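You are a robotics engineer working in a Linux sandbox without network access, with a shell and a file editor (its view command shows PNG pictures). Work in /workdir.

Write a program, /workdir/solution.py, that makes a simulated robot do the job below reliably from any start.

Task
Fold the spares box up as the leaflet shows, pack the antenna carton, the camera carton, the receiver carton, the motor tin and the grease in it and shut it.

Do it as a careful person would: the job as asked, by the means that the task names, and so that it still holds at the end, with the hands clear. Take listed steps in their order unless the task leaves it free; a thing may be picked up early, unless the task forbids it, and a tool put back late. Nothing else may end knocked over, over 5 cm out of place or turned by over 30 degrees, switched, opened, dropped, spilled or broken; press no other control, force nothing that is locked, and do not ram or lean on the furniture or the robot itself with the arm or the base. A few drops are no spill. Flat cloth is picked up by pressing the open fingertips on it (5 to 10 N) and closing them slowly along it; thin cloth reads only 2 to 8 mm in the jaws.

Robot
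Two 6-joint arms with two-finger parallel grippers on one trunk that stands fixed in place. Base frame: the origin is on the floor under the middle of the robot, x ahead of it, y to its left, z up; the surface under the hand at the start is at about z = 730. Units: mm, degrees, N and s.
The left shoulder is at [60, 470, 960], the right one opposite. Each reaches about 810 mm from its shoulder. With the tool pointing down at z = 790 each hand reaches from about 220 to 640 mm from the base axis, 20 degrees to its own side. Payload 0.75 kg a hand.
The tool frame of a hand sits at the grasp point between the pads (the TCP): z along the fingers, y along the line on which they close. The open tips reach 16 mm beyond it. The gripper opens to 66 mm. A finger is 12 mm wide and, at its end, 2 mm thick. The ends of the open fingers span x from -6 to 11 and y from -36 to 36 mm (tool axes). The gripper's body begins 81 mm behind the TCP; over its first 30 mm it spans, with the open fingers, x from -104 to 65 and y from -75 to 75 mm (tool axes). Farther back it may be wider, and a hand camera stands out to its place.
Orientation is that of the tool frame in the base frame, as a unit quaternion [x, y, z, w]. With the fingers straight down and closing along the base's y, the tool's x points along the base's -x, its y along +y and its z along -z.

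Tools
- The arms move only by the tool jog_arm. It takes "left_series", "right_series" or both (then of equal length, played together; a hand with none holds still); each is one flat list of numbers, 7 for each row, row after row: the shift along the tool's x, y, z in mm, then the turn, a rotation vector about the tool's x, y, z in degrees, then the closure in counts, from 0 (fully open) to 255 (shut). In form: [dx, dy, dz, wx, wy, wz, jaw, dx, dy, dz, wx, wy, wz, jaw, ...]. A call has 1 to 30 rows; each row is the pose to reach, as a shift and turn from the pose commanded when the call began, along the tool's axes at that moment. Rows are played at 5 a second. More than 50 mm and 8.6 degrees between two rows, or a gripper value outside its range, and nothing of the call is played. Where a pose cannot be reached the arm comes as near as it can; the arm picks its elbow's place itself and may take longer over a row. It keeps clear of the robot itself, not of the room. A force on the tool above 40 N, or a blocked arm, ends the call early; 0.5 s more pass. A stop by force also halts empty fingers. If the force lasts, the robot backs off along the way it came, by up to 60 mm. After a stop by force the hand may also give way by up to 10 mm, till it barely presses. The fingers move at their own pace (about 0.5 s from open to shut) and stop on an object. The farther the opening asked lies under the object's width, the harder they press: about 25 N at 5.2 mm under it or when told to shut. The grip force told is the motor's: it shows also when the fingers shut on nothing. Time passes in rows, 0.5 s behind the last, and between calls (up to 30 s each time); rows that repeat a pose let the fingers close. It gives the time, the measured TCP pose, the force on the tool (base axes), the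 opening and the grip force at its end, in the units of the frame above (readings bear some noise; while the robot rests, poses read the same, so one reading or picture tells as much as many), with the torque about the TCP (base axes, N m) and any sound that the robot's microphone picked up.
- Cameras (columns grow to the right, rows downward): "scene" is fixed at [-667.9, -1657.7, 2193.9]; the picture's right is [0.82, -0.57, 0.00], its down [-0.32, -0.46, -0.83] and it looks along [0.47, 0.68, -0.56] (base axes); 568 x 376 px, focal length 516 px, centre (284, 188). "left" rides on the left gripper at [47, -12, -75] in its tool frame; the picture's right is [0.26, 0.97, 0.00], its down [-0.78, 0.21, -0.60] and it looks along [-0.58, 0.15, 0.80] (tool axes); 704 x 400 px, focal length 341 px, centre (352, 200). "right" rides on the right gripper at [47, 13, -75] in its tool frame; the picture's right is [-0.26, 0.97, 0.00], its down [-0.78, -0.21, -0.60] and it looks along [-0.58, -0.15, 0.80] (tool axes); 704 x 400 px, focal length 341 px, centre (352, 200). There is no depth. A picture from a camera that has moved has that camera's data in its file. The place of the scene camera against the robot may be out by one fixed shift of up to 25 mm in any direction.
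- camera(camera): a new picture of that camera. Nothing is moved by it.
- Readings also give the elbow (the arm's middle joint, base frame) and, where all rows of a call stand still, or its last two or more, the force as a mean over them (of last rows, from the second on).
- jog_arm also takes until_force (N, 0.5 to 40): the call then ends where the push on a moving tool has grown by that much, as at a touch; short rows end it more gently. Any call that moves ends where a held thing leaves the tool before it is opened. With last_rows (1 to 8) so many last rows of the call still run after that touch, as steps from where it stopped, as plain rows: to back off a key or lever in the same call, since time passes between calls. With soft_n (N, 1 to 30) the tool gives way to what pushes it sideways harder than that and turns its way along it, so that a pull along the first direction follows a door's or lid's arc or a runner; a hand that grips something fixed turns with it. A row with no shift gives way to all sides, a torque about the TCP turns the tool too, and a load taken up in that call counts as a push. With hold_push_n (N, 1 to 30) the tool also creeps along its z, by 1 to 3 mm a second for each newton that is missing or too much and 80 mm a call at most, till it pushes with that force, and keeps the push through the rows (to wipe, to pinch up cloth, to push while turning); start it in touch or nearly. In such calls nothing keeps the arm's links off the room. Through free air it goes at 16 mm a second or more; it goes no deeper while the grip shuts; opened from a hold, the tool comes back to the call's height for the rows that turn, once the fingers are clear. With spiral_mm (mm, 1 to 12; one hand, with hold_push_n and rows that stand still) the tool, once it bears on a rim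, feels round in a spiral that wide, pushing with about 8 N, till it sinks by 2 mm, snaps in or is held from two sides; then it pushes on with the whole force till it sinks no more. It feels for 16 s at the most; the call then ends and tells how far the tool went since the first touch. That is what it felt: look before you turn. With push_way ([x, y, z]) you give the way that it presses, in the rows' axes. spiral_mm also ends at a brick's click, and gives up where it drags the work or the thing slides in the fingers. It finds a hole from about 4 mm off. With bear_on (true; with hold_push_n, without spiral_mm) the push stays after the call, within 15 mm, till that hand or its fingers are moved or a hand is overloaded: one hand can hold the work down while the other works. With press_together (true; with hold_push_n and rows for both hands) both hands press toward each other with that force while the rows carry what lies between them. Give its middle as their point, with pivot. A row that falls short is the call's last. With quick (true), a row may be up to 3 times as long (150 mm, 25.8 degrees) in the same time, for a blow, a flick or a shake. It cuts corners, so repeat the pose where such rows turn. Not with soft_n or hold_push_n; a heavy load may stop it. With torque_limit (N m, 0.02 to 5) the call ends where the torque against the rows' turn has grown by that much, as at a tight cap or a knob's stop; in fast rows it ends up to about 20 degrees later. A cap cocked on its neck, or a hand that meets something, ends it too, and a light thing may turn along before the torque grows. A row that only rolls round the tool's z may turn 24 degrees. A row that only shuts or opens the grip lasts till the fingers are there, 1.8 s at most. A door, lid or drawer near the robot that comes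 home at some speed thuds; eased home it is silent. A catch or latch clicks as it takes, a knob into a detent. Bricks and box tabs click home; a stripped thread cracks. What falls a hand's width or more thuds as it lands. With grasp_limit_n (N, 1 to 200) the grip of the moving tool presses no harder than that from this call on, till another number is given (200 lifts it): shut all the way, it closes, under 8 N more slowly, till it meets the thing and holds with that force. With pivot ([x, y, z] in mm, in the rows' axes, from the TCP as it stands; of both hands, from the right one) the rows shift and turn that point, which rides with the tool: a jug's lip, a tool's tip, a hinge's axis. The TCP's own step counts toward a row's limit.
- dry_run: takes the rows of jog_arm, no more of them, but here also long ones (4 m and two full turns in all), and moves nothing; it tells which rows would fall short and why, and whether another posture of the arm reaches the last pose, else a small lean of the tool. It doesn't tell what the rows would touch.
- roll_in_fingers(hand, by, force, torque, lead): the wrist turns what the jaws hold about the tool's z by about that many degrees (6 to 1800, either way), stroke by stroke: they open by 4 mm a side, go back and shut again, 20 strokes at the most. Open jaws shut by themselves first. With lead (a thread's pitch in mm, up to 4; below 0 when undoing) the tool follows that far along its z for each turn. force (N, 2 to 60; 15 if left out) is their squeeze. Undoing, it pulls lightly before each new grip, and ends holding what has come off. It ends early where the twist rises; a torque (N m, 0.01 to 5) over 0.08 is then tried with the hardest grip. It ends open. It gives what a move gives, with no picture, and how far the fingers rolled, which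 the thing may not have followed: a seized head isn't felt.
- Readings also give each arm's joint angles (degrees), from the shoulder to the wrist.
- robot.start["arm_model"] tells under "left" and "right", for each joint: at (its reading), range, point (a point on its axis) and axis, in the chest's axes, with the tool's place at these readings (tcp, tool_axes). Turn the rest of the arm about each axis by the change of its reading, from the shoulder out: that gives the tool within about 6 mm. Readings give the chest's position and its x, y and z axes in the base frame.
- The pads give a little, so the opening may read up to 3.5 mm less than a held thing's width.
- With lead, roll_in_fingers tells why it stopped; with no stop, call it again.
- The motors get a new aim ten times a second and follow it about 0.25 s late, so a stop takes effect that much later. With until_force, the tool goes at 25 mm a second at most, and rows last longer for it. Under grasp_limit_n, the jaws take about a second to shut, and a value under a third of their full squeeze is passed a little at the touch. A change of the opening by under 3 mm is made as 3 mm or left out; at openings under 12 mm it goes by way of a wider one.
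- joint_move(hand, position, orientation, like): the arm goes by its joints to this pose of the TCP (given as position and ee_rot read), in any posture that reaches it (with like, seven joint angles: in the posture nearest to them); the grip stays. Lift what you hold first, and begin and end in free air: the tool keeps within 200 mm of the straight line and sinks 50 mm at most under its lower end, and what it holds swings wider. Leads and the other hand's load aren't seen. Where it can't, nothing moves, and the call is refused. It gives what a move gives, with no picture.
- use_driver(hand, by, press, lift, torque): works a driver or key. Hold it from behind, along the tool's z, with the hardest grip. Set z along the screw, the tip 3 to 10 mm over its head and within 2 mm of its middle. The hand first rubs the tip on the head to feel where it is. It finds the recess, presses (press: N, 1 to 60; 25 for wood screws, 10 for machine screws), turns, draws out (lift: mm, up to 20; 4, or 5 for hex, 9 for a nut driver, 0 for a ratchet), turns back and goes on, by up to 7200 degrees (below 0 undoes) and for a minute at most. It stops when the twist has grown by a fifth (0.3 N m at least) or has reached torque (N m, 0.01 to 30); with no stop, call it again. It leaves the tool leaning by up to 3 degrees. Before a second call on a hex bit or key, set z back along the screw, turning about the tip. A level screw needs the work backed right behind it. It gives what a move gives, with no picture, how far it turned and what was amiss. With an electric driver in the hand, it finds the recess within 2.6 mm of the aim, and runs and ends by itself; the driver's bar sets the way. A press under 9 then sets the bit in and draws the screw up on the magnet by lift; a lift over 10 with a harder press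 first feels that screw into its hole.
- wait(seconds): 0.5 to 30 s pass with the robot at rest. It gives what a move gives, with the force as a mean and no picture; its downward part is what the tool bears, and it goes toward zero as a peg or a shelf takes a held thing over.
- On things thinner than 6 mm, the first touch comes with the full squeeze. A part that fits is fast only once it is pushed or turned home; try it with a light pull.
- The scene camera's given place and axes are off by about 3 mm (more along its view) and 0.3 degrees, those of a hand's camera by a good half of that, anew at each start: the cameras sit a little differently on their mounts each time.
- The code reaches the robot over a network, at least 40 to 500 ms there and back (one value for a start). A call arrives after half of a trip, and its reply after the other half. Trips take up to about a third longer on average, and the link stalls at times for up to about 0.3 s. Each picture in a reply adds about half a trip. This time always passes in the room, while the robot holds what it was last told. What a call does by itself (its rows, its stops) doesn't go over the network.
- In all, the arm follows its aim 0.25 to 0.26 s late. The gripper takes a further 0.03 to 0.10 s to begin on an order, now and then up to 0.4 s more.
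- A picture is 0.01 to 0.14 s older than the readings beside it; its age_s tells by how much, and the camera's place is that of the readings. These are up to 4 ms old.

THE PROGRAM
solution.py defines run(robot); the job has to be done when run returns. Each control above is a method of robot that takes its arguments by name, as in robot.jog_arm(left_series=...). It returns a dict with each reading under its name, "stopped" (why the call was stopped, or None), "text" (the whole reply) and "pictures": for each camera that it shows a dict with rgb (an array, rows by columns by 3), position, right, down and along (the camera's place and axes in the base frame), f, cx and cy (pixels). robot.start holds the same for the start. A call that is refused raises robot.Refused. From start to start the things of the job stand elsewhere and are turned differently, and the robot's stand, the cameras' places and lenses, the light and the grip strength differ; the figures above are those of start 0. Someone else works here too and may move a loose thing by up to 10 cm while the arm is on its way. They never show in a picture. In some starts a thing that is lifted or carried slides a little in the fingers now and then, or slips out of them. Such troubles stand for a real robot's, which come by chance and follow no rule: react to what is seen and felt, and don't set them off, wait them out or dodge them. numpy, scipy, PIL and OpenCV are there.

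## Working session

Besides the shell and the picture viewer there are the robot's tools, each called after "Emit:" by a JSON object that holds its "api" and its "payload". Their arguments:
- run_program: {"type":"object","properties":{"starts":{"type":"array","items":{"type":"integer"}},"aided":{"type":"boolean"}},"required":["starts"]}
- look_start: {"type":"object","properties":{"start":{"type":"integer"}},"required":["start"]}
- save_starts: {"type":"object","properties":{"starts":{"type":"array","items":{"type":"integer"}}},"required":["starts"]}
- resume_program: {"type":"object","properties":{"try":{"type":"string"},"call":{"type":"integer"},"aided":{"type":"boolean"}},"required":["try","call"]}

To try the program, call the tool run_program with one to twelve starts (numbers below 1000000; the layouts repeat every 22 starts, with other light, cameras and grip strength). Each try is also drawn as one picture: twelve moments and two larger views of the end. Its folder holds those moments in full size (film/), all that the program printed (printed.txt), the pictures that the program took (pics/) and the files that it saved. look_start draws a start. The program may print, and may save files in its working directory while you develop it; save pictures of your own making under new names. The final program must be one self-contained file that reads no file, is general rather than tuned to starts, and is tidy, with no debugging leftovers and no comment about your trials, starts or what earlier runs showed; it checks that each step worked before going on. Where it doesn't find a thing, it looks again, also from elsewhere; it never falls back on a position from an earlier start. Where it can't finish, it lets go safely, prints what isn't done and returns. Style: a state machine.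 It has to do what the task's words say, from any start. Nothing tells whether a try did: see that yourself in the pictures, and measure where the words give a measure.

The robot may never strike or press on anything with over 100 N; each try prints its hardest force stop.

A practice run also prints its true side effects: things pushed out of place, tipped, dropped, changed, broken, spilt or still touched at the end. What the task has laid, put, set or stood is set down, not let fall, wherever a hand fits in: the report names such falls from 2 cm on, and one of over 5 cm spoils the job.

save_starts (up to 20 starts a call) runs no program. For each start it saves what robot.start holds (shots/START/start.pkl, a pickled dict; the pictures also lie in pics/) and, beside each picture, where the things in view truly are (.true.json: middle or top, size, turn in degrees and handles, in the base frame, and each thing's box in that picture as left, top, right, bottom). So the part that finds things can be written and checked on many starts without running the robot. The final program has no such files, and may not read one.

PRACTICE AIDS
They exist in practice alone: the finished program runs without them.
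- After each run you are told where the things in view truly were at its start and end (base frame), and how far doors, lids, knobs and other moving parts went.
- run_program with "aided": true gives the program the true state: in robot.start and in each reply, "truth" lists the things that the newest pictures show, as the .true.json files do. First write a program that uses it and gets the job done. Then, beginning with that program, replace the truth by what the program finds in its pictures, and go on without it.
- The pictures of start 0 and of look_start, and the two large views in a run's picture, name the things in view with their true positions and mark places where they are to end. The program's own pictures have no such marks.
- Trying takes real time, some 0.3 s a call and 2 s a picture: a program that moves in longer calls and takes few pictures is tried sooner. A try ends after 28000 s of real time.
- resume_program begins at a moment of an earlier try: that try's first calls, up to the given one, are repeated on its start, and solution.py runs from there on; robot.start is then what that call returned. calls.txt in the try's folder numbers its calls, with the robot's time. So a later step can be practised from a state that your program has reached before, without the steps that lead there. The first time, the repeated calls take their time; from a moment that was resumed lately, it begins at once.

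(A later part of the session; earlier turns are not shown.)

```bash
cd /workdir; ls; ls src dev; cat src/1_geo.py
```

```text
dev
pics
runs
shots
solution.py
src
start0
dev:
__pycache__
ang.py
clear.py
data.py
ident.py
kin.py
lib.py
mont.py
mot.py
ops.py
ops2.py
scenes0.png
scenes1.png
scenes2.png
scenes3.png
stiff.py
summ.py
v.png
v.py
v2.png
vis.py
vis0.py

src:
1_geo.py
2_vis.py
"""Folds the spares box, packs the five spares in it and shuts it.

The hand cameras first measure the flat card from several postures, which calibrates both arms. After that every
move is planned in the box's own frame (u towards the lid, v to its left, z up from the table) and is checked by
fitting a hinged model of the card to a new picture. Units are mm, degrees and N.
"""
from collections import Counter, namedtuple
from dataclasses import dataclass
from itertools import product

import cv2
import numpy as np
from scipy.spatial.transform import Rotation

TABLE = 730.0
SIGN = {"left": 1, "right": -1}
OTHER = {"left": "right", "right": "left"}


class Trouble(Exception):
    """A step did not work out."""


# ---------------------------------------------------------------------------------------------------- geometry

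def frame(shift=(0, 0, 0), turn=(0, 0, 0)):
    pose = np.eye(4)
    pose[:3, :3] = cv2.Rodrigues(np.radians(np.asarray(turn, float)))[0]
    pose[:3, 3] = shift
    return pose


def at(x, y, z):
    return frame((x, y, z))


def rx(angle):
    return frame(turn=(angle, 0, 0))


def ry(angle):
    return frame(turn=(0, angle, 0))


def rz(angle):
    return frame(turn=(0, 0, angle))


def on_table(x, y, yaw=0.0):
    return frame((x, y, TABLE), (0, 0, yaw))


def yaw_of(pose):
    return float(np.degrees(np.arctan2(pose[1, 0], pose[0, 0])))


def inverse(pose):
    result = np.eye(4)
    result[:3, :3] = pose[:3, :3].T
    result[:3, 3] = -pose[:3, :3].T @ pose[:3, 3]
    return result


def apply(pose, points):
    return np.asarray(points, float) @ pose[:3, :3].T + pose[:3, 3]


def step_between(start, end):
    """Shift and rotation vector that lead from one pose to another, in the axes of the first."""
    step = inverse(start) @ end
    return np.r_[step[:3, 3], Rotation.from_matrix(step[:3, :3]).as_rotvec(degrees=True)]


def apart(start, end):
    step = step_between(start, end)
    return np.linalg.norm(step[:3]), np.linalg.norm(step[3:])


def blend(start, end, share):
    step = step_between(start, end) * share
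    return start @ frame(step[:3], step[3:])


def raised(pose, height):
    return at(0, 0, height) @ pose


def ray(angle):
    """Direction (y, z) of a panel that lay towards -y and has been folded by this angle."""
    return np.array([-np.cos(np.radians(angle)), np.sin(np.radians(angle))])


def tween(keys, parts):
    """The key rows with evenly spaced rows between them."""
    keys = np.array(keys, float)
    return [keys[0]] + [a + (b - a) * k / parts for a, b in zip(keys, keys[1:]) for k in range(1, parts + 1)]


def block(xs, ys, zs):
    return np.array(list(product(xs, ys, zs)), float)


DOWN = ry(180)
MIRROR = np.diag([1.0, -1.0, 1.0, 1.0])
FINGERTIPS = at(-3, 0, -16)


# -------------------------------------------------------------------------------------------------------- arms

class Arm:
    """One arm's kinematics, as built and as calibrated."""

    UPPER, FOREARM, WRIST = np.array([59.55, 0.0, 300.0]), 300.0, 199.7
    RANGE = np.array([[-175, 175], [-104, 70], [12, 178], [-175, 175], [-105, 126], [-175, 175]], float)
    # Expected errors of: joint zeros, shoulder place and tilt, elbow, forearm, camera place and axes.
    SPREAD = np.array([.8, .4, .5, 2.5, 2, 2.5, 4, 4, 4, .3, .3] + [1.4] * 6 + [1.6] * 3 + [.15] * 3)
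    PERFECT = np.zeros(len(SPREAD))

    def __init__(self, name):
        self.shoulder = np.array([60.0, 470.0 * SIGN[name], 960.0])
        self.sense = np.array([-SIGN[name], 1, 1, -SIGN[name], 1, -SIGN[name]])
        self.errors = self.PERFECT.copy()

    def links(self, joints, errors):
        a = (joints + errors[:6]) * self.sense
        chain = [frame(self.shoulder + errors[6:9], (*errors[9:11], 0)) @ rz(a[0])]
        for link in (ry(a[1]), frame(self.UPPER + errors[11:14], (0, a[2] - 90, 0)),
                     frame(errors[14:17] + (self.FOREARM, 0, 0), (a[3], 0, 0)), ry(a[4]),
                     frame((self.WRIST, 0, 0), (a[5], 0, 0)), ry(90)):
            chain.append(chain[-1] @ link)
        return chain

    def read_pose(self, joints):
        return self.links(joints, self.PERFECT)[-1]

    def true_pose(self, joints):
        return self.links(joints, self.errors)[-1]

    def camera(self, joints, mount, errors=None):
        errors = self.errors if errors is None else errors
        return self.links(joints, errors)[-1] @ mount @ frame(errors[17:20], errors[20:23])

    def read_joints(self, pose, like):
        """Joint angles at which the arm would read this pose; a wrist out of reach gives a stretched arm."""
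        wrist = pose[:3, 3] - self.WRIST * pose[:3, 2] - self.shoulder
        upper, crank = np.linalg.norm(self.UPPER), np.degrees(np.arctan2(self.UPPER[0], self.UPPER[2]))
        span = np.clip(np.linalg.norm(wrist), 20, upper + self.FOREARM - 1e-6)
        waist = np.degrees(np.arctan2(wrist[1], wrist[0]))
        rise = np.degrees(np.arctan2(wrist[2], np.hypot(wrist[0], wrist[1])))
        spread = np.degrees(np.arccos((upper ** 2 + span ** 2 - self.FOREARM ** 2) / (2 * upper * span)))
        bend = np.degrees(np.arccos((upper ** 2 + self.FOREARM ** 2 - span ** 2) / (2 * upper * self.FOREARM)))
        shoulder, elbow = 90 - rise - spread - crank, 180 - bend + crank
        r = inverse(rz(waist) @ ry(shoulder + elbow - 90)) @ pose @ ry(-90)
        pitch = np.degrees(np.arccos(np.clip(r[0, 0], -1, 1)))
        choices = [self.sense * (waist, shoulder, elbow, np.degrees(np.arctan2(s * r[1, 0], -s * r[2, 0])), s * pitch,
                                 np.degrees(np.arctan2(s * r[0, 1], s * r[0, 2]))) for s in (1, -1)]
        return min(choices, key=lambda joints: np.abs(joints - like)[3:5].sum())

    def solve(self, pose, like=(0, 0, 90, 0, 70, 0)):
        """Joint readings at which the tool truly has this pose."""
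        goal = pose
        for _ in range(3):
            joints = self.read_joints(goal, np.asarray(like)) - self.errors[:6]
            goal = goal @ inverse(self.true_pose(joints)) @ pose
        return joints

    def margin(self, joints):
        """Degrees left to the nearest joint limit or to a straight wrist."""
        return min(np.min(joints - self.RANGE[:, 0]), np.min(self.RANGE[:, 1] - joints), abs(joints[4]) - 4)

    def torques(self, joints, force):
        """Joint torques (N m) that make the tool push with this force."""
        chain = self.links(joints, self.errors)
        return self.sense * [np.cross(link[:3, axis], chain[-1][:3, 3] - link[:3, 3]) @ force / 1000
                             for link, axis in zip(chain, (2, 1, 1, 0, 1, 0))]


@dataclass
class Way:
    """A waypoint: true tool pose, jaw opening, and the force that the tool is to push with (base axes)."""
    pose: np.ndarray
    gap: float
    force: np.ndarray = (0.0, 0.0, 0.0)

    def towards(self, other, share):
        return Way(blend(self.pose, other.pose, share), self.gap + (other.gap - self.gap) * share,
                   np.add(self.force, np.subtract(other.force, self.force) * share))

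    def slack(self):
        return Way(self.pose, self.gap)

    def raised(self, height):
        return Way(raised(self.pose, height), self.gap)


class Hand:
    """A hand's readings, and the commands that bring its soft, sticky joints to a waypoint."""

    FRICTION = np.array([.14, .68, .5, .2, .28, .25])
    STIFFNESS = np.array([1.2, 3.5, 3.8, .8, 2.3, .5])

    def __init__(self, name, reply):
        self.name, self.arm = name, Arm(name)
        self.trend, self.drift = np.zeros(6), np.zeros(6)
        self.read(reply)
        self.aim = Way(self.pose, self.gap)
        self.sent = self.reading

    def read(self, reply):
        turn = Rotation.from_quat(reply[self.name + "_ee_rot"]).as_rotvec(degrees=True)
        self.reading = frame(reply[self.name + "_position"], turn)
        self.joints = self.arm.read_joints(self.reading, np.delete(reply[self.name + "_joint angles"], 2))
        self.gap = reply[self.name + "_finger_gap"]

    @property
    def pose(self):
        return self.arm.true_pose(self.joints)

    def settle(self):
        """Takes the place where the hand stands as its aim."""
        self.aim = Way(self.pose, self.aim.gap)

    def commands(self, start, ways):
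        joints, result = self.arm.solve(start.pose, self.joints), []
        for way in ways:
            before, joints = joints, self.arm.solve(way.pose, joints)
            if self.arm.margin(joints) < 0.5:
                raise Trouble(f"the {self.name} hand cannot reach {way.pose[:3, 3].round()}")
            self.trend = np.clip(self.trend + (joints - before) / 0.06, -1, 1)
            wrist = way.pose[:3, 3] - Arm.WRIST * way.pose[:3, 2] - self.arm.shoulder
            sag = np.array([0, 0.0019 * np.hypot(wrist[0], wrist[1]), .43, 0, 0, 0])
            lead = self.FRICTION * self.trend + self.arm.torques(joints, way.force) / self.STIFFNESS
            result.append((self.arm.read_pose(joints - sag - self.drift + lead), way.gap))
        return result

    def learn(self, joints_before):
        """Takes the lag that is left after a move through free air into account."""
        wanted = self.arm.solve(self.aim.pose, self.joints)
        moved = (np.abs(self.trend) > 0.99) & (np.abs(wanted - joints_before) > 0.1)
        self.drift = np.clip(self.drift + 0.8 * moved * (self.joints - wanted), -0.8, 0.8)


class Rig:
    """Both hands, and all calls to the robot."""

    def __init__(self, robot):
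        self.robot = robot
        self.hands = {name: Hand(name, robot.start) for name in SIGN}
        self.heard = ""

    def call(self, control, **arguments):
        try:
            reply = getattr(self.robot, control)(**arguments)
        except self.robot.Refused as refusal:
            raise Trouble(f"{control} was refused: {refusal}") from refusal
        if "left_position" in reply:
            for hand in self.hands.values():
                hand.read(reply)
        self.heard += reply.get("heard") or ""
        return reply

    def swing(self, name, pose):
        """A joint move; afterwards the commanded pose is known exactly."""
        hand = self.hands[name]
        joints = hand.arm.solve(pose)
        command = hand.arm.read_pose(joints)
        self.call("joint_move", hand=name, position=command[:3, 3].tolist(),
                  orientation=Rotation.from_matrix(command[:3, :3]).as_quat().tolist(),
                  like=np.insert(joints, 2, 0).tolist())
        hand.sent = command
        hand.settle()

    def play(self, paths, step=25, turn=7, dwell=0, free=False, **options):
        """Runs hands through their waypoints, which are paired one to one. With free, no contact is expected."""
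        hands = [self.hands[name] for name in paths]
        if free:
            for hand in hands:
                hand.settle()
        count = max(len(path) for path in paths.values())
        keys = [[hand.aim, *paths[hand.name]] + paths[hand.name][-1:] * (count - len(paths[hand.name])) for hand in hands]
        dense = [[] for _ in hands]
        for i in range(count):
            size = max(max(*np.divide(apart(key[i].pose, key[i + 1].pose), (step, turn)),
                           np.linalg.norm(np.subtract(key[i + 1].force, key[i].force)) / 6) for key in keys)
            parts = max(1, int(np.ceil(size - 1e-6)))
            for ways, key in zip(dense, keys):
                ways += [key[i].towards(key[i + 1], k / parts) for k in range(1, parts + 1)]
        rows = [hand.commands(hand.aim, ways + ways[-1:] * dwell) for hand, ways in zip(hands, dense)]
        before = [hand.joints for hand in hands]
        for hand, key in zip(hands, keys):
            hand.aim = key[-1]
        self.send(hands, list(zip(*rows)), options)
        if free:
            for hand, joints in zip(hands, before):
                hand.learn(joints)

    def send(self, hands, rows, options):
        """Sends rows of (command, gap), one pair for each hand, in as many calls as they need."""
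        short, last = [], [hand.sent for hand in hands]
        for row in rows:
            parts = 1 + int(max(max(np.divide(apart(a, b), (48, 8.4))) for a, (b, _) in zip(last, row)))
            short += [[(blend(a, b, k / parts), gap) for a, (b, gap) in zip(last, row)] for k in range(1, parts + 1)]
            last = [command for command, _ in row]
        for first in range(0, len(short), 30):
            series = {}
            for hand, column in zip(hands, zip(*short[first:first + 30])):
                series[hand.name + "_series"] = [round(float(value), 3) for command, gap in column for value in
                                                 (*step_between(hand.sent, command), np.clip(255 - gap * 255 / 66, 0, 255))]
                hand.sent = column[-1][0]
            reply = self.call("jog_arm", **series, **options)
            reason = reply["stopped"] or next((key for key in reply if "out of reach" in key), None)
            if reason:
                for hand in self.hands.values():
                    hand.sent = hand.reading
                    hand.settle()
                raise Trouble(reason)

    def route(self, name, goal, clear):
        """Waypoints up to a clear height, over to the goal with the wrist turning within its range, and down."""
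        hand = self.hands[name]
        start, end = (raised(pose, max(0, TABLE + clear + 16 - pose[2, 3])) for pose in (hand.pose, goal.pose))
        ends = hand.joints, hand.arm.solve(end, hand.joints)
        ways = [Way(start, hand.aim.gap)]
        parts = 1 + int(np.abs(ends[1] - ends[0]).max() / 40)
        for share in np.arange(1, parts) / parts:
            pose = hand.arm.true_pose(ends[0] + (ends[1] - ends[0]) * share)
            pose[:3, 3] = start[:3, 3] + (end[:3, 3] - start[:3, 3]) * share
            ways.append(Way(pose, hand.aim.gap + (goal.gap - hand.aim.gap) * share))
        return ways + [Way(end, goal.gap), goal]

    def go(self, name, *ways, clear=85, exact=True):
        """Travels to the first waypoint from above, on through the others, and corrects what is left."""
        hand = self.hands[name]
        self.play({name: self.route(name, ways[0], clear) + list(ways[1:])}, step=30, turn=8, free=True)
        for _ in range(2 * exact):
            if apart(hand.pose, hand.aim.pose)[0] > 1.2:
                self.play({name: [hand.aim]}, free=True)


class Bench:
    """Writes a hand's moves in a frame whose -y points to that hand's side, as for the right hand."""

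    def __init__(self, hand, pose):
        self.hand, self.pose = hand, pose
        self.flip = MIRROR if hand.name == "left" else np.eye(4)

    def way(self, tool, gap, force=(0, 0)):
        axes = self.pose @ self.flip
        return Way(axes @ tool @ self.flip, gap, axes[:3, 1:3] @ force)

    def tips(self, point, lean, gap, force=(0, 0), offset=0.0):
        """Puts the middle of the fingertips at (y, z); the hand leans to its own side."""
        return self.way(at(0, *point) @ rx(lean) @ DOWN @ FINGERTIPS @ at(0, -offset, 0), gap, force)

    def outer(self, point, lean, gap, force=(0, 0)):
        return self.tips(point, lean, gap, force, -gap / 2)

    def inner(self, point, lean, gap, force=(0, 0)):
        return self.tips(point, lean, gap, force, gap / 2 + 1)

    def outer_place(self):
        tool = self.flip @ inverse(self.pose) @ self.hand.pose @ self.flip
        return apply(tool, (3, -self.hand.gap / 2, 16))[1:]
```

```bash
cd /workdir; cat src/2_vis.py
```

```text
# ---------------------------------------------------------------------------------------------------- the card

CARD = 3.0
SIDE_V, EAR_U, WING_V, WING_U = 86.0, 58.0, 80.5, 174.0
FRONT_U, BACK_U, LID_U, FLAP_U = 61.5, 62.0, 107.3, 220.0
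WALL, WALL_TOP = 45.0, 7.6


def card_panels():
    """For each panel: its parent, a point and the direction of its crease, and its outline on the flat card."""
    def strip(u0, u1, v):
        return [(u0, -v), (u1, -v), (u1, v), (u0, v)]

    panels = {
        "base": (None, (0, 0), (1, 0), strip(-FRONT_U, BACK_U, 86.5)),
        "front wall": ("base", (-FRONT_U, 0), (0, 1), strip(-106.5, -FRONT_U, 87.5)),
        "wall top": ("front wall", (-106.5, 0), (0, 1), strip(-114.1, -106.5, 84.3)),
        "inner wall": ("wall top", (-114.1, 0), (0, 1), strip(-158.4, -114.1, 83)),
        "back wall": ("base", (BACK_U, 0), (0, -1), strip(BACK_U, LID_U, 87.4)),
        "lid": ("back wall", (LID_U, 0), (0, -1), strip(LID_U, FLAP_U, 83.2)),
        "flap": ("lid", (FLAP_U, 0), (0, -1), [(FLAP_U, -77.6), (256.8, -65.8), (256.8, 65.8), (FLAP_U, 77.6)])}
    for name, s in SIGN.items():
        for part, parent, point, axis, outline in (
                ("side", "base", (0, s * SIDE_V), (s, 0), [(-59.6, 86), (59.6, 86), (59.6, 132), (-59.6, 132)]),
                ("front ear", name + " side", (-EAR_U, 0), (0, 1),
                 [(-118.5, 89.8), (-58, 89.8), (-58, 130.1), (-98.5, 130.1), (-118.5, 120.1)]),
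                ("back ear", name + " side", (EAR_U, 0), (0, -1),
                 [(58, 89.8), (110.3, 89.8), (110.3, 120.1), (90.3, 130.1), (58, 130.1)]),
                ("wing", "lid", (0, s * WING_V), (s, 0), [(213.7, 82), (198.8, 119.5), (154, 119.5), (138.6, 112),
                                                          (125.4, 102.4), (116.7, 93.8), (112.3, 87.3), (110.6, 82)]),
                ("tab", "inner wall", (0, 0), (0, 1), [(-161, 30), (-158.4, 30), (-158.4, 63), (-161, 63)])):
            panels[f"{name} {part}"] = (parent, point, axis, [(u, s * v) for u, v in outline])
    return panels


class Card:
    """The hinged model of the card, with sample points along all its edges."""

    def __init__(self):
        self.panels = card_panels()
        self.corners, samples = [], []
        for index, (*_, outline) in enumerate(self.panels.values()):
            outline = np.array(outline, float)
            self.corners.append(np.array([(*point, z) for point in outline for z in (0, CARD)]))
            for a, b in zip(outline, np.roll(outline, -1, 0)):
                length = np.linalg.norm(b - a)
                count = int(length / 4)
                samples += [(index, *(a + (b - a) * (k + 0.5) / count), z, *(b - a) / length, 0)
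                            for k in range(count) for z in (0, CARD)]
        samples = np.array(samples)
        self.owner, self.points, self.tangents = samples[:, 0].astype(int), samples[:, 1:4], samples[:, 4:]

    def frames(self, pose, angles):
        frames = {None: pose}
        for name, (parent, point, axis, _) in self.panels.items():
            frames[name] = frames[parent]
            if angles.get(name):
                crease = np.array([*point, CARD / 2])
                frames[name] = frames[parent] @ frame(crease, np.multiply([*axis, 0], angles[name])) @ frame(-crease)
        return np.array([frames[name] for name in self.panels])

    def solids(self, pose, angles):
        return [apply(panel, corners) for panel, corners in zip(self.frames(pose, angles), self.corners)]

    def samples(self, pose, angles, chosen=slice(None)):
        frames = self.frames(pose, angles)[self.owner[chosen]]
        return (np.einsum("nij,nj->ni", frames[:, :3, :3], self.points[chosen]) + frames[:, :3, 3],
                np.einsum("nij,nj->ni", frames[:, :3, :3], self.tangents[chosen]))


MODEL = Card()


# ---------------------------------------------------------------------------------------------------- pictures

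def finger_solids(gap):
    finger = [np.vstack([block((-2, 9), (0, 2.5), (17.5,)), block((-27, 27), (5, 26), (-47,))]),
              block((-27, 29), (5, 30), (-72, -47))]
    return [(part + (0, gap / 2, 0)) * (1, s, 1) for part in finger for s in (1, -1)]


HAND_SOLIDS = [block((-26, 28), (-80, 80), (-101, -69)), block((-107, -30), (-25, 25), (-148, -92)),
               block((25, 70), (-33, 33), (-100, -64)), block((-40, 40), (-40, 40), (-260, -98))]


def fill_hull(mask, points, value):
    cv2.fillConvexPoly(mask, cv2.convexHull(np.round(points * 8).astype(np.int32)), value, shift=3)


class View:
    """What a camera sees from one place, past the solids that block it."""

    def __init__(self, camera, lens, blockers):
        self.camera, self.to_camera = camera, inverse(camera)
        self.focal, self.centre, self.shape = lens
        self.free = cv2.erode(1 - self.silhouette(blockers), np.ones((11, 11), np.uint8))

    def pixels(self, points):
        seen = apply(self.to_camera, points)
        return self.centre + self.focal * seen[..., :2] / np.maximum(seen[..., 2:], 1.0)

    def silhouette(self, solids):
        mask, near = np.zeros(self.shape, np.uint8), 3.0
        for solid in solids:
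            seen = apply(self.to_camera, solid)
            front, behind = seen[seen[:, 2] > near], seen[seen[:, 2] <= near]
            if len(front):
                cuts = [a + (b - a) * (a[2] - near) / (a[2] - b[2]) for b in behind for a in front]
                front = np.vstack([front, *cuts])
                fill_hull(mask, self.centre + self.focal * front[:, :2] / front[:, 2:], 1)
        return mask

    @staticmethod
    def sample(image, pixels, method=cv2.INTER_LINEAR):
        pixels = pixels.astype(np.float32)
        return cv2.remap(image, pixels[..., 0], pixels[..., 1], method, borderValue=0)

    def plan(self, image, centre, half, cell, height):
        """The image redrawn on a level square round this point; rows run along x, columns along y."""
        steps = np.arange(-half, half + 1) * cell
        x, y = np.meshgrid(centre[0] + steps, centre[1] + steps, indexing="ij")
        return self.sample(image, self.pixels(np.stack([x, y, np.full_like(x, height)], -1)))

    def cast(self, points, height):
        """Where the rays from the camera through these points meet a level plane."""
        eye = self.camera[:3, 3]
        return (eye + (points - eye) * (eye[2] - height) / np.maximum(eye[2] - points[..., 2:], 1e-3))[..., :2]

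    def ground(self, pixel, height):
        return self.cast(apply(self.camera, [*(np.subtract(pixel, self.centre) / self.focal), 1]), height)

    def outline(self, pose, angles):
        """The model's samples that lie on its visible silhouette: indices, pixels and outward normals."""
        points, tangents = MODEL.samples(pose, angles)
        pixels = self.pixels(points)
        along = self.pixels(points + tangents) - pixels
        normals = along[:, ::-1] * (1, -1) / (np.linalg.norm(along, axis=1, keepdims=True) + 1e-9)
        across = pixels[:, None] + normals[:, None] * np.array([-4, -2.5, -1.3, 0, 1.3, 2.5, 4])[:, None]
        inside = self.sample(self.silhouette(MODEL.solids(pose, angles)), across, cv2.INTER_NEAREST)
        outward = inside[:, :2].all(1) & ~inside[:, 4:].any(1)
        inward = inside[:, 5:].all(1) & ~inside[:, :3].any(1)
        normals[inward] *= -1
        chosen = np.flatnonzero((outward | inward) & self.sample(self.free, across, cv2.INTER_NEAREST).all(1))
        return chosen, pixels[chosen], normals[chosen]

    def slopes(self, pose, angles, loose, outline):
        """How far the outline moves outward for each shift and turn of the box and for each loose crease."""
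        chosen, pixels, normals = outline
        nudged = [(pose @ frame(*np.split(step, 2)), angles) for step in np.eye(6) * 0.01]
        nudged += [(pose, {**angles, name: angles[name] + 0.01}) for name in loose]
        return np.array([((self.pixels(MODEL.samples(*state, chosen)[0]) - pixels) * normals).sum(1) / 0.01
                         for state in nudged]).T


class Picture(View):
    """A view with its image, split into brightness and two colour ratios that shading does not change."""

    def __init__(self, camera, lens, blockers, rgb, white):
        super().__init__(camera, lens, blockers)
        logs = np.log(cv2.GaussianBlur(rgb.astype(np.float32), (0, 0), 0.7) + 4)
        self.light = logs.mean(2)
        warm, green = logs[..., 0] - logs[..., 2], logs[..., 1] - (logs[..., 0] + logs[..., 2]) / 2
        if white is None:
            lit = (self.free > 0) & (self.light > np.log(35))
            white = np.percentile(warm[lit], 20) + 0.01, np.median(green[lit & (warm < np.percentile(warm[lit], 30))])
        self.white, self.warm, self.green = white, warm - white[0], green - white[1]
        self.usable = self.free * ((self.warm < 1.0) & (self.warm > -0.3) & (np.abs(self.green - 0.02) < 0.16))
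        self.card = (np.clip((self.warm - 0.2) / 0.1, -1, 1) * self.usable).astype(np.float32)

    def edges(self, pixels, normals, radius):
        """Distance along each normal to the card's edge, NaN where none shows."""
        pitch = max(0.5, radius / 16)
        width = max(3, round(3 / pitch))
        half = int(radius / pitch) + width + 1
        steps = np.arange(-half, half + 1) * pitch
        across = pixels[:, None] + normals[:, None] * steps[:, None]
        warm = np.cumsum(np.pad(np.clip(self.sample(self.warm, across), -0.1, 0.5), ((0, 0), (1, 0))), 1)
        bad = np.cumsum(np.pad(self.sample(self.usable, across, cv2.INTER_NEAREST) == 0, ((0, 0), (1, 0))), 1)
        i = np.arange(width, len(steps) - width)
        inner, outer = (warm[:, i] - warm[:, i - width]) / width, (warm[:, i + width + 1] - warm[:, i + 1]) / width
        drop = inner - outer
        valid = (bad[:, i + width + 1] == bad[:, i - width]) & (inner > 0.17) & (outer < 0.27) & (drop > 0.13)
        before, peak, after = drop[:, :-2], drop[:, 1:-1], drop[:, 2:]
        valid, offsets = valid[:, 1:-1] & (peak >= before) & (peak >= after), steps[i[1:-1]]
        best = np.arange(len(pixels)), np.argmax(valid * peak * (1 - 0.35 * (offsets / offsets[-1]) ** 2), 1)
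        vertex = 0.5 * (before - after)[best] / np.minimum((before - 2 * peak + after)[best], -1e-4)
        return np.where(valid[best], offsets[best[1]] + pitch * vertex, np.nan)

    def overlap(self, pose, angles):
        """Card pixels less other pixels that the model covers."""
        return float(np.sum(self.card * self.silhouette(MODEL.solids(pose, angles))))

    def match(self, evidence, solids, around, reach, cell, height, yaws):
        """The place and yaw near a point at which the solids' silhouette covers the most evidence."""
        shadows = [[self.cast(apply(on_table(*around, yaw), solid), height) - around for solid in solids] for yaw in yaws]
        size = int(max(np.abs(part).max() for shadow in shadows for part in shadow) / cell) + 2
        slide = int(reach / cell)
        plan = self.plan(evidence, around, size + slide, cell, height)
        best = -np.inf, None
        for yaw, shadow in zip(yaws, shadows):
            template = np.zeros((2 * size + 1,) * 2, np.float32)
            for part in shadow:
                fill_hull(template, part[:, ::-1] / cell + size, 1.0)
            _, score, _, (column, row) = cv2.minMaxLoc(cv2.matchTemplate(plan, template, cv2.TM_CCORR))
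            if score > best[0]:
                best = score, on_table(*(np.subtract((row, column), slide) * cell + around), yaw)
        return best[1]


# --------------------------------------------------------------------------------------------- finding the box

Fit = namedtuple("Fit", "pose angles information found share")
CALIBRATED, UNCALIBRATED = (30, 30, 1.0, 0.25, 0.25, 10), (40, 40, 15, 4, 4, 10)


def align(picture, pose, angles, loose, spread, radii=(24, 12, 6, 3, 3)):
    """Fits the box's pose and its loose creases to the card's edges in a picture."""
    prior = 1 / np.r_[spread, np.full(len(loose), 5.0)] ** 2
    change = np.zeros(len(prior))
    fit = Fit(pose, angles, np.zeros((6, 6)), 0, 0.0)
    for radius in radii:
        outline = picture.outline(fit.pose, fit.angles)
        if len(outline[0]) < 30:
            return fit._replace(found=0, share=0.0)
        offsets = picture.edges(*outline[1:], radius)
        seen = ~np.isnan(offsets)
        slopes, offsets = picture.slopes(fit.pose, fit.angles, loose, outline)[seen], offsets[seen]
        step = np.zeros(len(prior))
        for shrink in (4, 6, 8, 10):
            scale = max(0.6, radius / shrink)
            weighted = slopes.T * 0.25 / (scale ** 2 + (offsets - slopes @ step) ** 2)
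            step = np.linalg.solve(weighted @ slopes + np.diag(prior), weighted @ offsets - prior * change)
        change += step
        found = int(np.sum(np.abs(offsets - slopes @ step) < 1.5))
        fit = Fit(fit.pose @ frame(step[:3], step[3:6]),
                  {**fit.angles, **{name: fit.angles[name] + d for name, d in zip(loose, step[6:])}},
                  (weighted @ slopes)[:6, :6], found, found / len(seen))
    return fit


def search(picture, angles, yaws):
    """The rough pose of the box, wherever it is in the picture."""
    solids = MODEL.solids(np.eye(4), angles)
    pose = picture.match(picture.card, solids, picture.ground(picture.centre, TABLE), 260, 5.0, TABLE, yaws)
    return picture.match(picture.card, solids, pose[:2, 3], 20, 3.0, TABLE, yaw_of(pose) + np.arange(-8, 9, 2))


def measure(picture, pose, guesses, moved):
    """The best fit from several guesses of the crease angles; the moved creases are searched widely."""
    def scan(place, angles):
        for name in moved:
            tries = [{**angles, name: angles[name] + d} for d in range(-30, 31, 3)]
            angles = max(tries, key=lambda a, now=angles[name]: picture.overlap(place, a) - 6 * abs(a[name] - now))
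        return angles

    fits = []
    for angles in guesses:
        loose = [name for name, angle in angles.items() if angle or name in moved]
        place = align(picture, pose, angles, [], CALIBRATED, (30, 16, 8, 4)).pose
        place = on_table(*place[:2, 3], yaw_of(place))
        fits.append(align(picture, place, scan(place, angles), loose, CALIBRATED, (10, 6, 4, 3, 3)))
    return max(fits, key=lambda fit: picture.overlap(fit.pose, fit.angles) + 300 * (fit is fits[0]))


Sighting = namedtuple("Sighting", "name joints mount box_in_camera information")


def calibrate(arms, sightings, box):
    """Fits both arms' errors and the flat card's place to all sightings. Returns that place and the worst misfit."""
    count = len(Arm.SPREAD)
    first = dict(zip(arms, (3, 3 + count)))
    values = np.r_[box[:2, 3], yaw_of(box), *(arm.errors for arm in arms.values())]
    prior = np.r_[np.zeros(3), np.tile(Arm.SPREAD, 2) ** -2.0]

    def misfit(sighting, x):
        errors = x[first[sighting.name]:][:count]
        camera = arms[sighting.name].camera(sighting.joints, sighting.mount, errors)
        return step_between(camera @ sighting.box_in_camera, on_table(*x[:3]))

    floor = np.diag([.3, .3, .3, .05, .05, .05]) ** 2
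    weights = [s.information @ np.linalg.inv(np.eye(6) + floor @ s.information) for s in sightings]
    for _ in range(3):
        matrix, gradient = np.diag(prior + 1e-6), prior * values
        for sighting, weight in zip(sightings, weights):
            now, slopes = misfit(sighting, values), np.zeros((6, len(values)))
            for i in (0, 1, 2, *range(first[sighting.name], first[sighting.name] + count)):
                slopes[:, i] = (misfit(sighting, values + 0.01 * (np.arange(len(values)) == i)) - now) / 0.01
            matrix, gradient = matrix + slopes.T @ weight @ slopes, gradient + slopes.T @ weight @ now
        values = values - np.linalg.solve(matrix, gradient)
    for name, arm in arms.items():
        arm.errors = values[first[name]:][:count]
    return on_table(*values[:3]), max(misfit(s, values) @ w @ misfit(s, values) for s, w in zip(sightings, weights))


# ------------------------------------------------------------------------------------------ finding the spares

@dataclass
class Spare:
    name: str
    size: tuple     # length, width and height
    hue: float      # direction of its colour in the plane of the two colour ratios; the tin has none
    hand: str
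    slot: tuple     # u, v and the yaw of its length in the box
    grip: float = 0.0  # where it is taken along its length

    @property
    def round(self):
        return self.size[0] == self.size[1]

    def solid(self, bottom=0.0):
        length, width, height = self.size
        if self.round:
            return np.array([(*ray(a) * width / 2, z) for a in range(0, 360, 15) for z in (bottom, height)])
        return block((-length / 2, length / 2), (-width / 2, width / 2), (bottom, height))


SPARES = (Spare("camera carton", (46, 38, 21), 186, "left", (-19, -46, 0)),
          Spare("receiver carton", (56, 34, 18), 95, "left", (-14, 48, 0)),
          Spare("motor tin", (46, 46, 22), None, "right", (-10, 2, 90)),
          Spare("grease", (36, 36, 20), 20, "right", (30, -46, 0)),
          Spare("antenna carton", (92, 24, 20), -22, "right", (38, 26, 90), -14))


def find_coloured(picture, spare, floor):
    """Pose of a carton, or of the jar by its lid, standing this high over the table; None if it is not in full view."""
    off_hue = np.abs((np.degrees(np.arctan2(picture.green, picture.warm)) - spare.hue + 180) % 360 - 180)
    warm_colour = abs(spare.hue) < 45
    mask = (np.hypot(picture.warm, picture.green) > (0.62 if warm_colour else 0.24)) & (off_hue < (11 if warm_colour else 32))
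    mask = cv2.morphologyEx((mask & (picture.free > 0)).astype(np.uint8), cv2.MORPH_CLOSE, np.ones((5, 5), np.uint8))
    blobs = sorted(cv2.findContours(mask, cv2.RETR_EXTERNAL, cv2.CHAIN_APPROX_SIMPLE)[0], key=cv2.contourArea)
    solid = spare.solid(spare.size[2] - 7 if spare.round else 0) + (0, 0, floor)
    top = TABLE + floor + spare.size[2]
    for blob in blobs[:-4:-1]:
        if cv2.contourArea(blob) < 120:
            break
        hull = np.zeros(picture.shape, np.uint8)
        cv2.fillConvexPoly(hull, cv2.convexHull(blob), 1)
        evidence = ((2.0 * hull - 1) * picture.free).astype(np.float32)
        pose = on_table(*picture.ground(np.argwhere(hull).mean(0)[::-1], top - spare.size[2] / 3))
        if np.linalg.norm(pose[:3, 3] - picture.camera[:3, 3]) > 2 * (picture.camera[2, 3] - TABLE):
            continue
        for reach, cell, yaws in ((20, 1.5, np.arange(0, 180, 6)), (4, 0.6, np.arange(-5, 6))):
            pose = picture.match(evidence, [solid], pose[:2, 3], reach, cell, top, [0] if spare.round else yaw_of(pose) + yaws)
        shape = picture.silhouette([apply(pose, solid)])
        area = cv2.contourArea(cv2.convexHull(picture.pixels(apply(pose, solid)).astype(np.float32)))
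        if np.sum(shape * picture.free) > 0.88 * area and np.sum(shape & hull) > 0.78 * np.sum((shape | hull) * picture.free):
            return raised(pose, floor)
    return None


def find_tin(picture, spare, floor):
    """Pose of the tin, by the dark label with its light lettering in the middle of its bare lid."""
    top, radius = TABLE + floor + spare.size[2], 20
    centre = picture.ground(picture.centre, top)
    half = int(0.9 * (picture.camera[2, 3] - top))
    plan = cv2.GaussianBlur(picture.plan(picture.light, centre, half, 1.0, top), (0, 0), 1.0)
    grey = (picture.free * (np.hypot(picture.warm, picture.green) < 0.26)).astype(np.float32)
    x, y = np.mgrid[-radius:radius + 1, -radius:radius + 1].astype(np.float32)
    disc = (np.hypot(x, y) <= radius).astype(np.float32)
    disc /= disc.sum()
    clean = cv2.filter2D(picture.plan(grey, centre, half, 1.0, top), -1, disc) > 0.95
    contrast = np.sqrt(np.maximum(cv2.filter2D(plan ** 2, -1, disc) - cv2.filter2D(plan, -1, disc) ** 2, 0.15 ** 2))
    best = 0.72, None
    for angle in range(0, 180, 10):
        along, across = np.abs(x * ray(angle)[0] + y * ray(angle)[1]), np.abs(x * ray(angle)[1] - y * ray(angle)[0])
        label = 1.0 - ((along < 16) & (across < 7)) + 0.75 * ((along < 14) & (across < 3))
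        label = cv2.GaussianBlur(label.astype(np.float32), (0, 0), 1.2)
        label -= np.sum(label * disc)
        kernel = label * disc / np.sqrt(np.sum(label ** 2 * disc))
        _, score, _, (column, row) = cv2.minMaxLoc(cv2.filter2D(plan, -1, kernel) / contrast * clean)
        if score > best[0]:
            best = score, raised(on_table(*(centre + (row, column) - half)), floor)
    return best[1]


def find_spare(picture, spare, floor=0.0):
    return (find_tin if spare.hue is None else find_coloured)(picture, spare, floor)


def bare_table(pictures, centre, half, cell):
    """A plan of where the pictures show smooth, grey table and nothing else."""
    seen, busy = False, False
    for picture in pictures:
        light = cv2.GaussianBlur(picture.light, (0, 0), 1.0)
        slope = np.hypot(cv2.Sobel(light, cv2.CV_32F, 1, 0), cv2.Sobel(light, cv2.CV_32F, 0, 1)) / 8
        marked = (slope > 0.028) | (np.hypot(picture.warm, picture.green) > 0.3)
        marked = cv2.dilate((marked * picture.free).astype(np.uint8), np.ones((5, 5), np.uint8))
        seen = seen | (picture.plan(picture.free, centre, half, cell, TABLE) > 0)
        busy = busy | (picture.plan(marked, centre, half, cell, TABLE) > 0)
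    return (seen & ~busy).astype(np.uint8)
```

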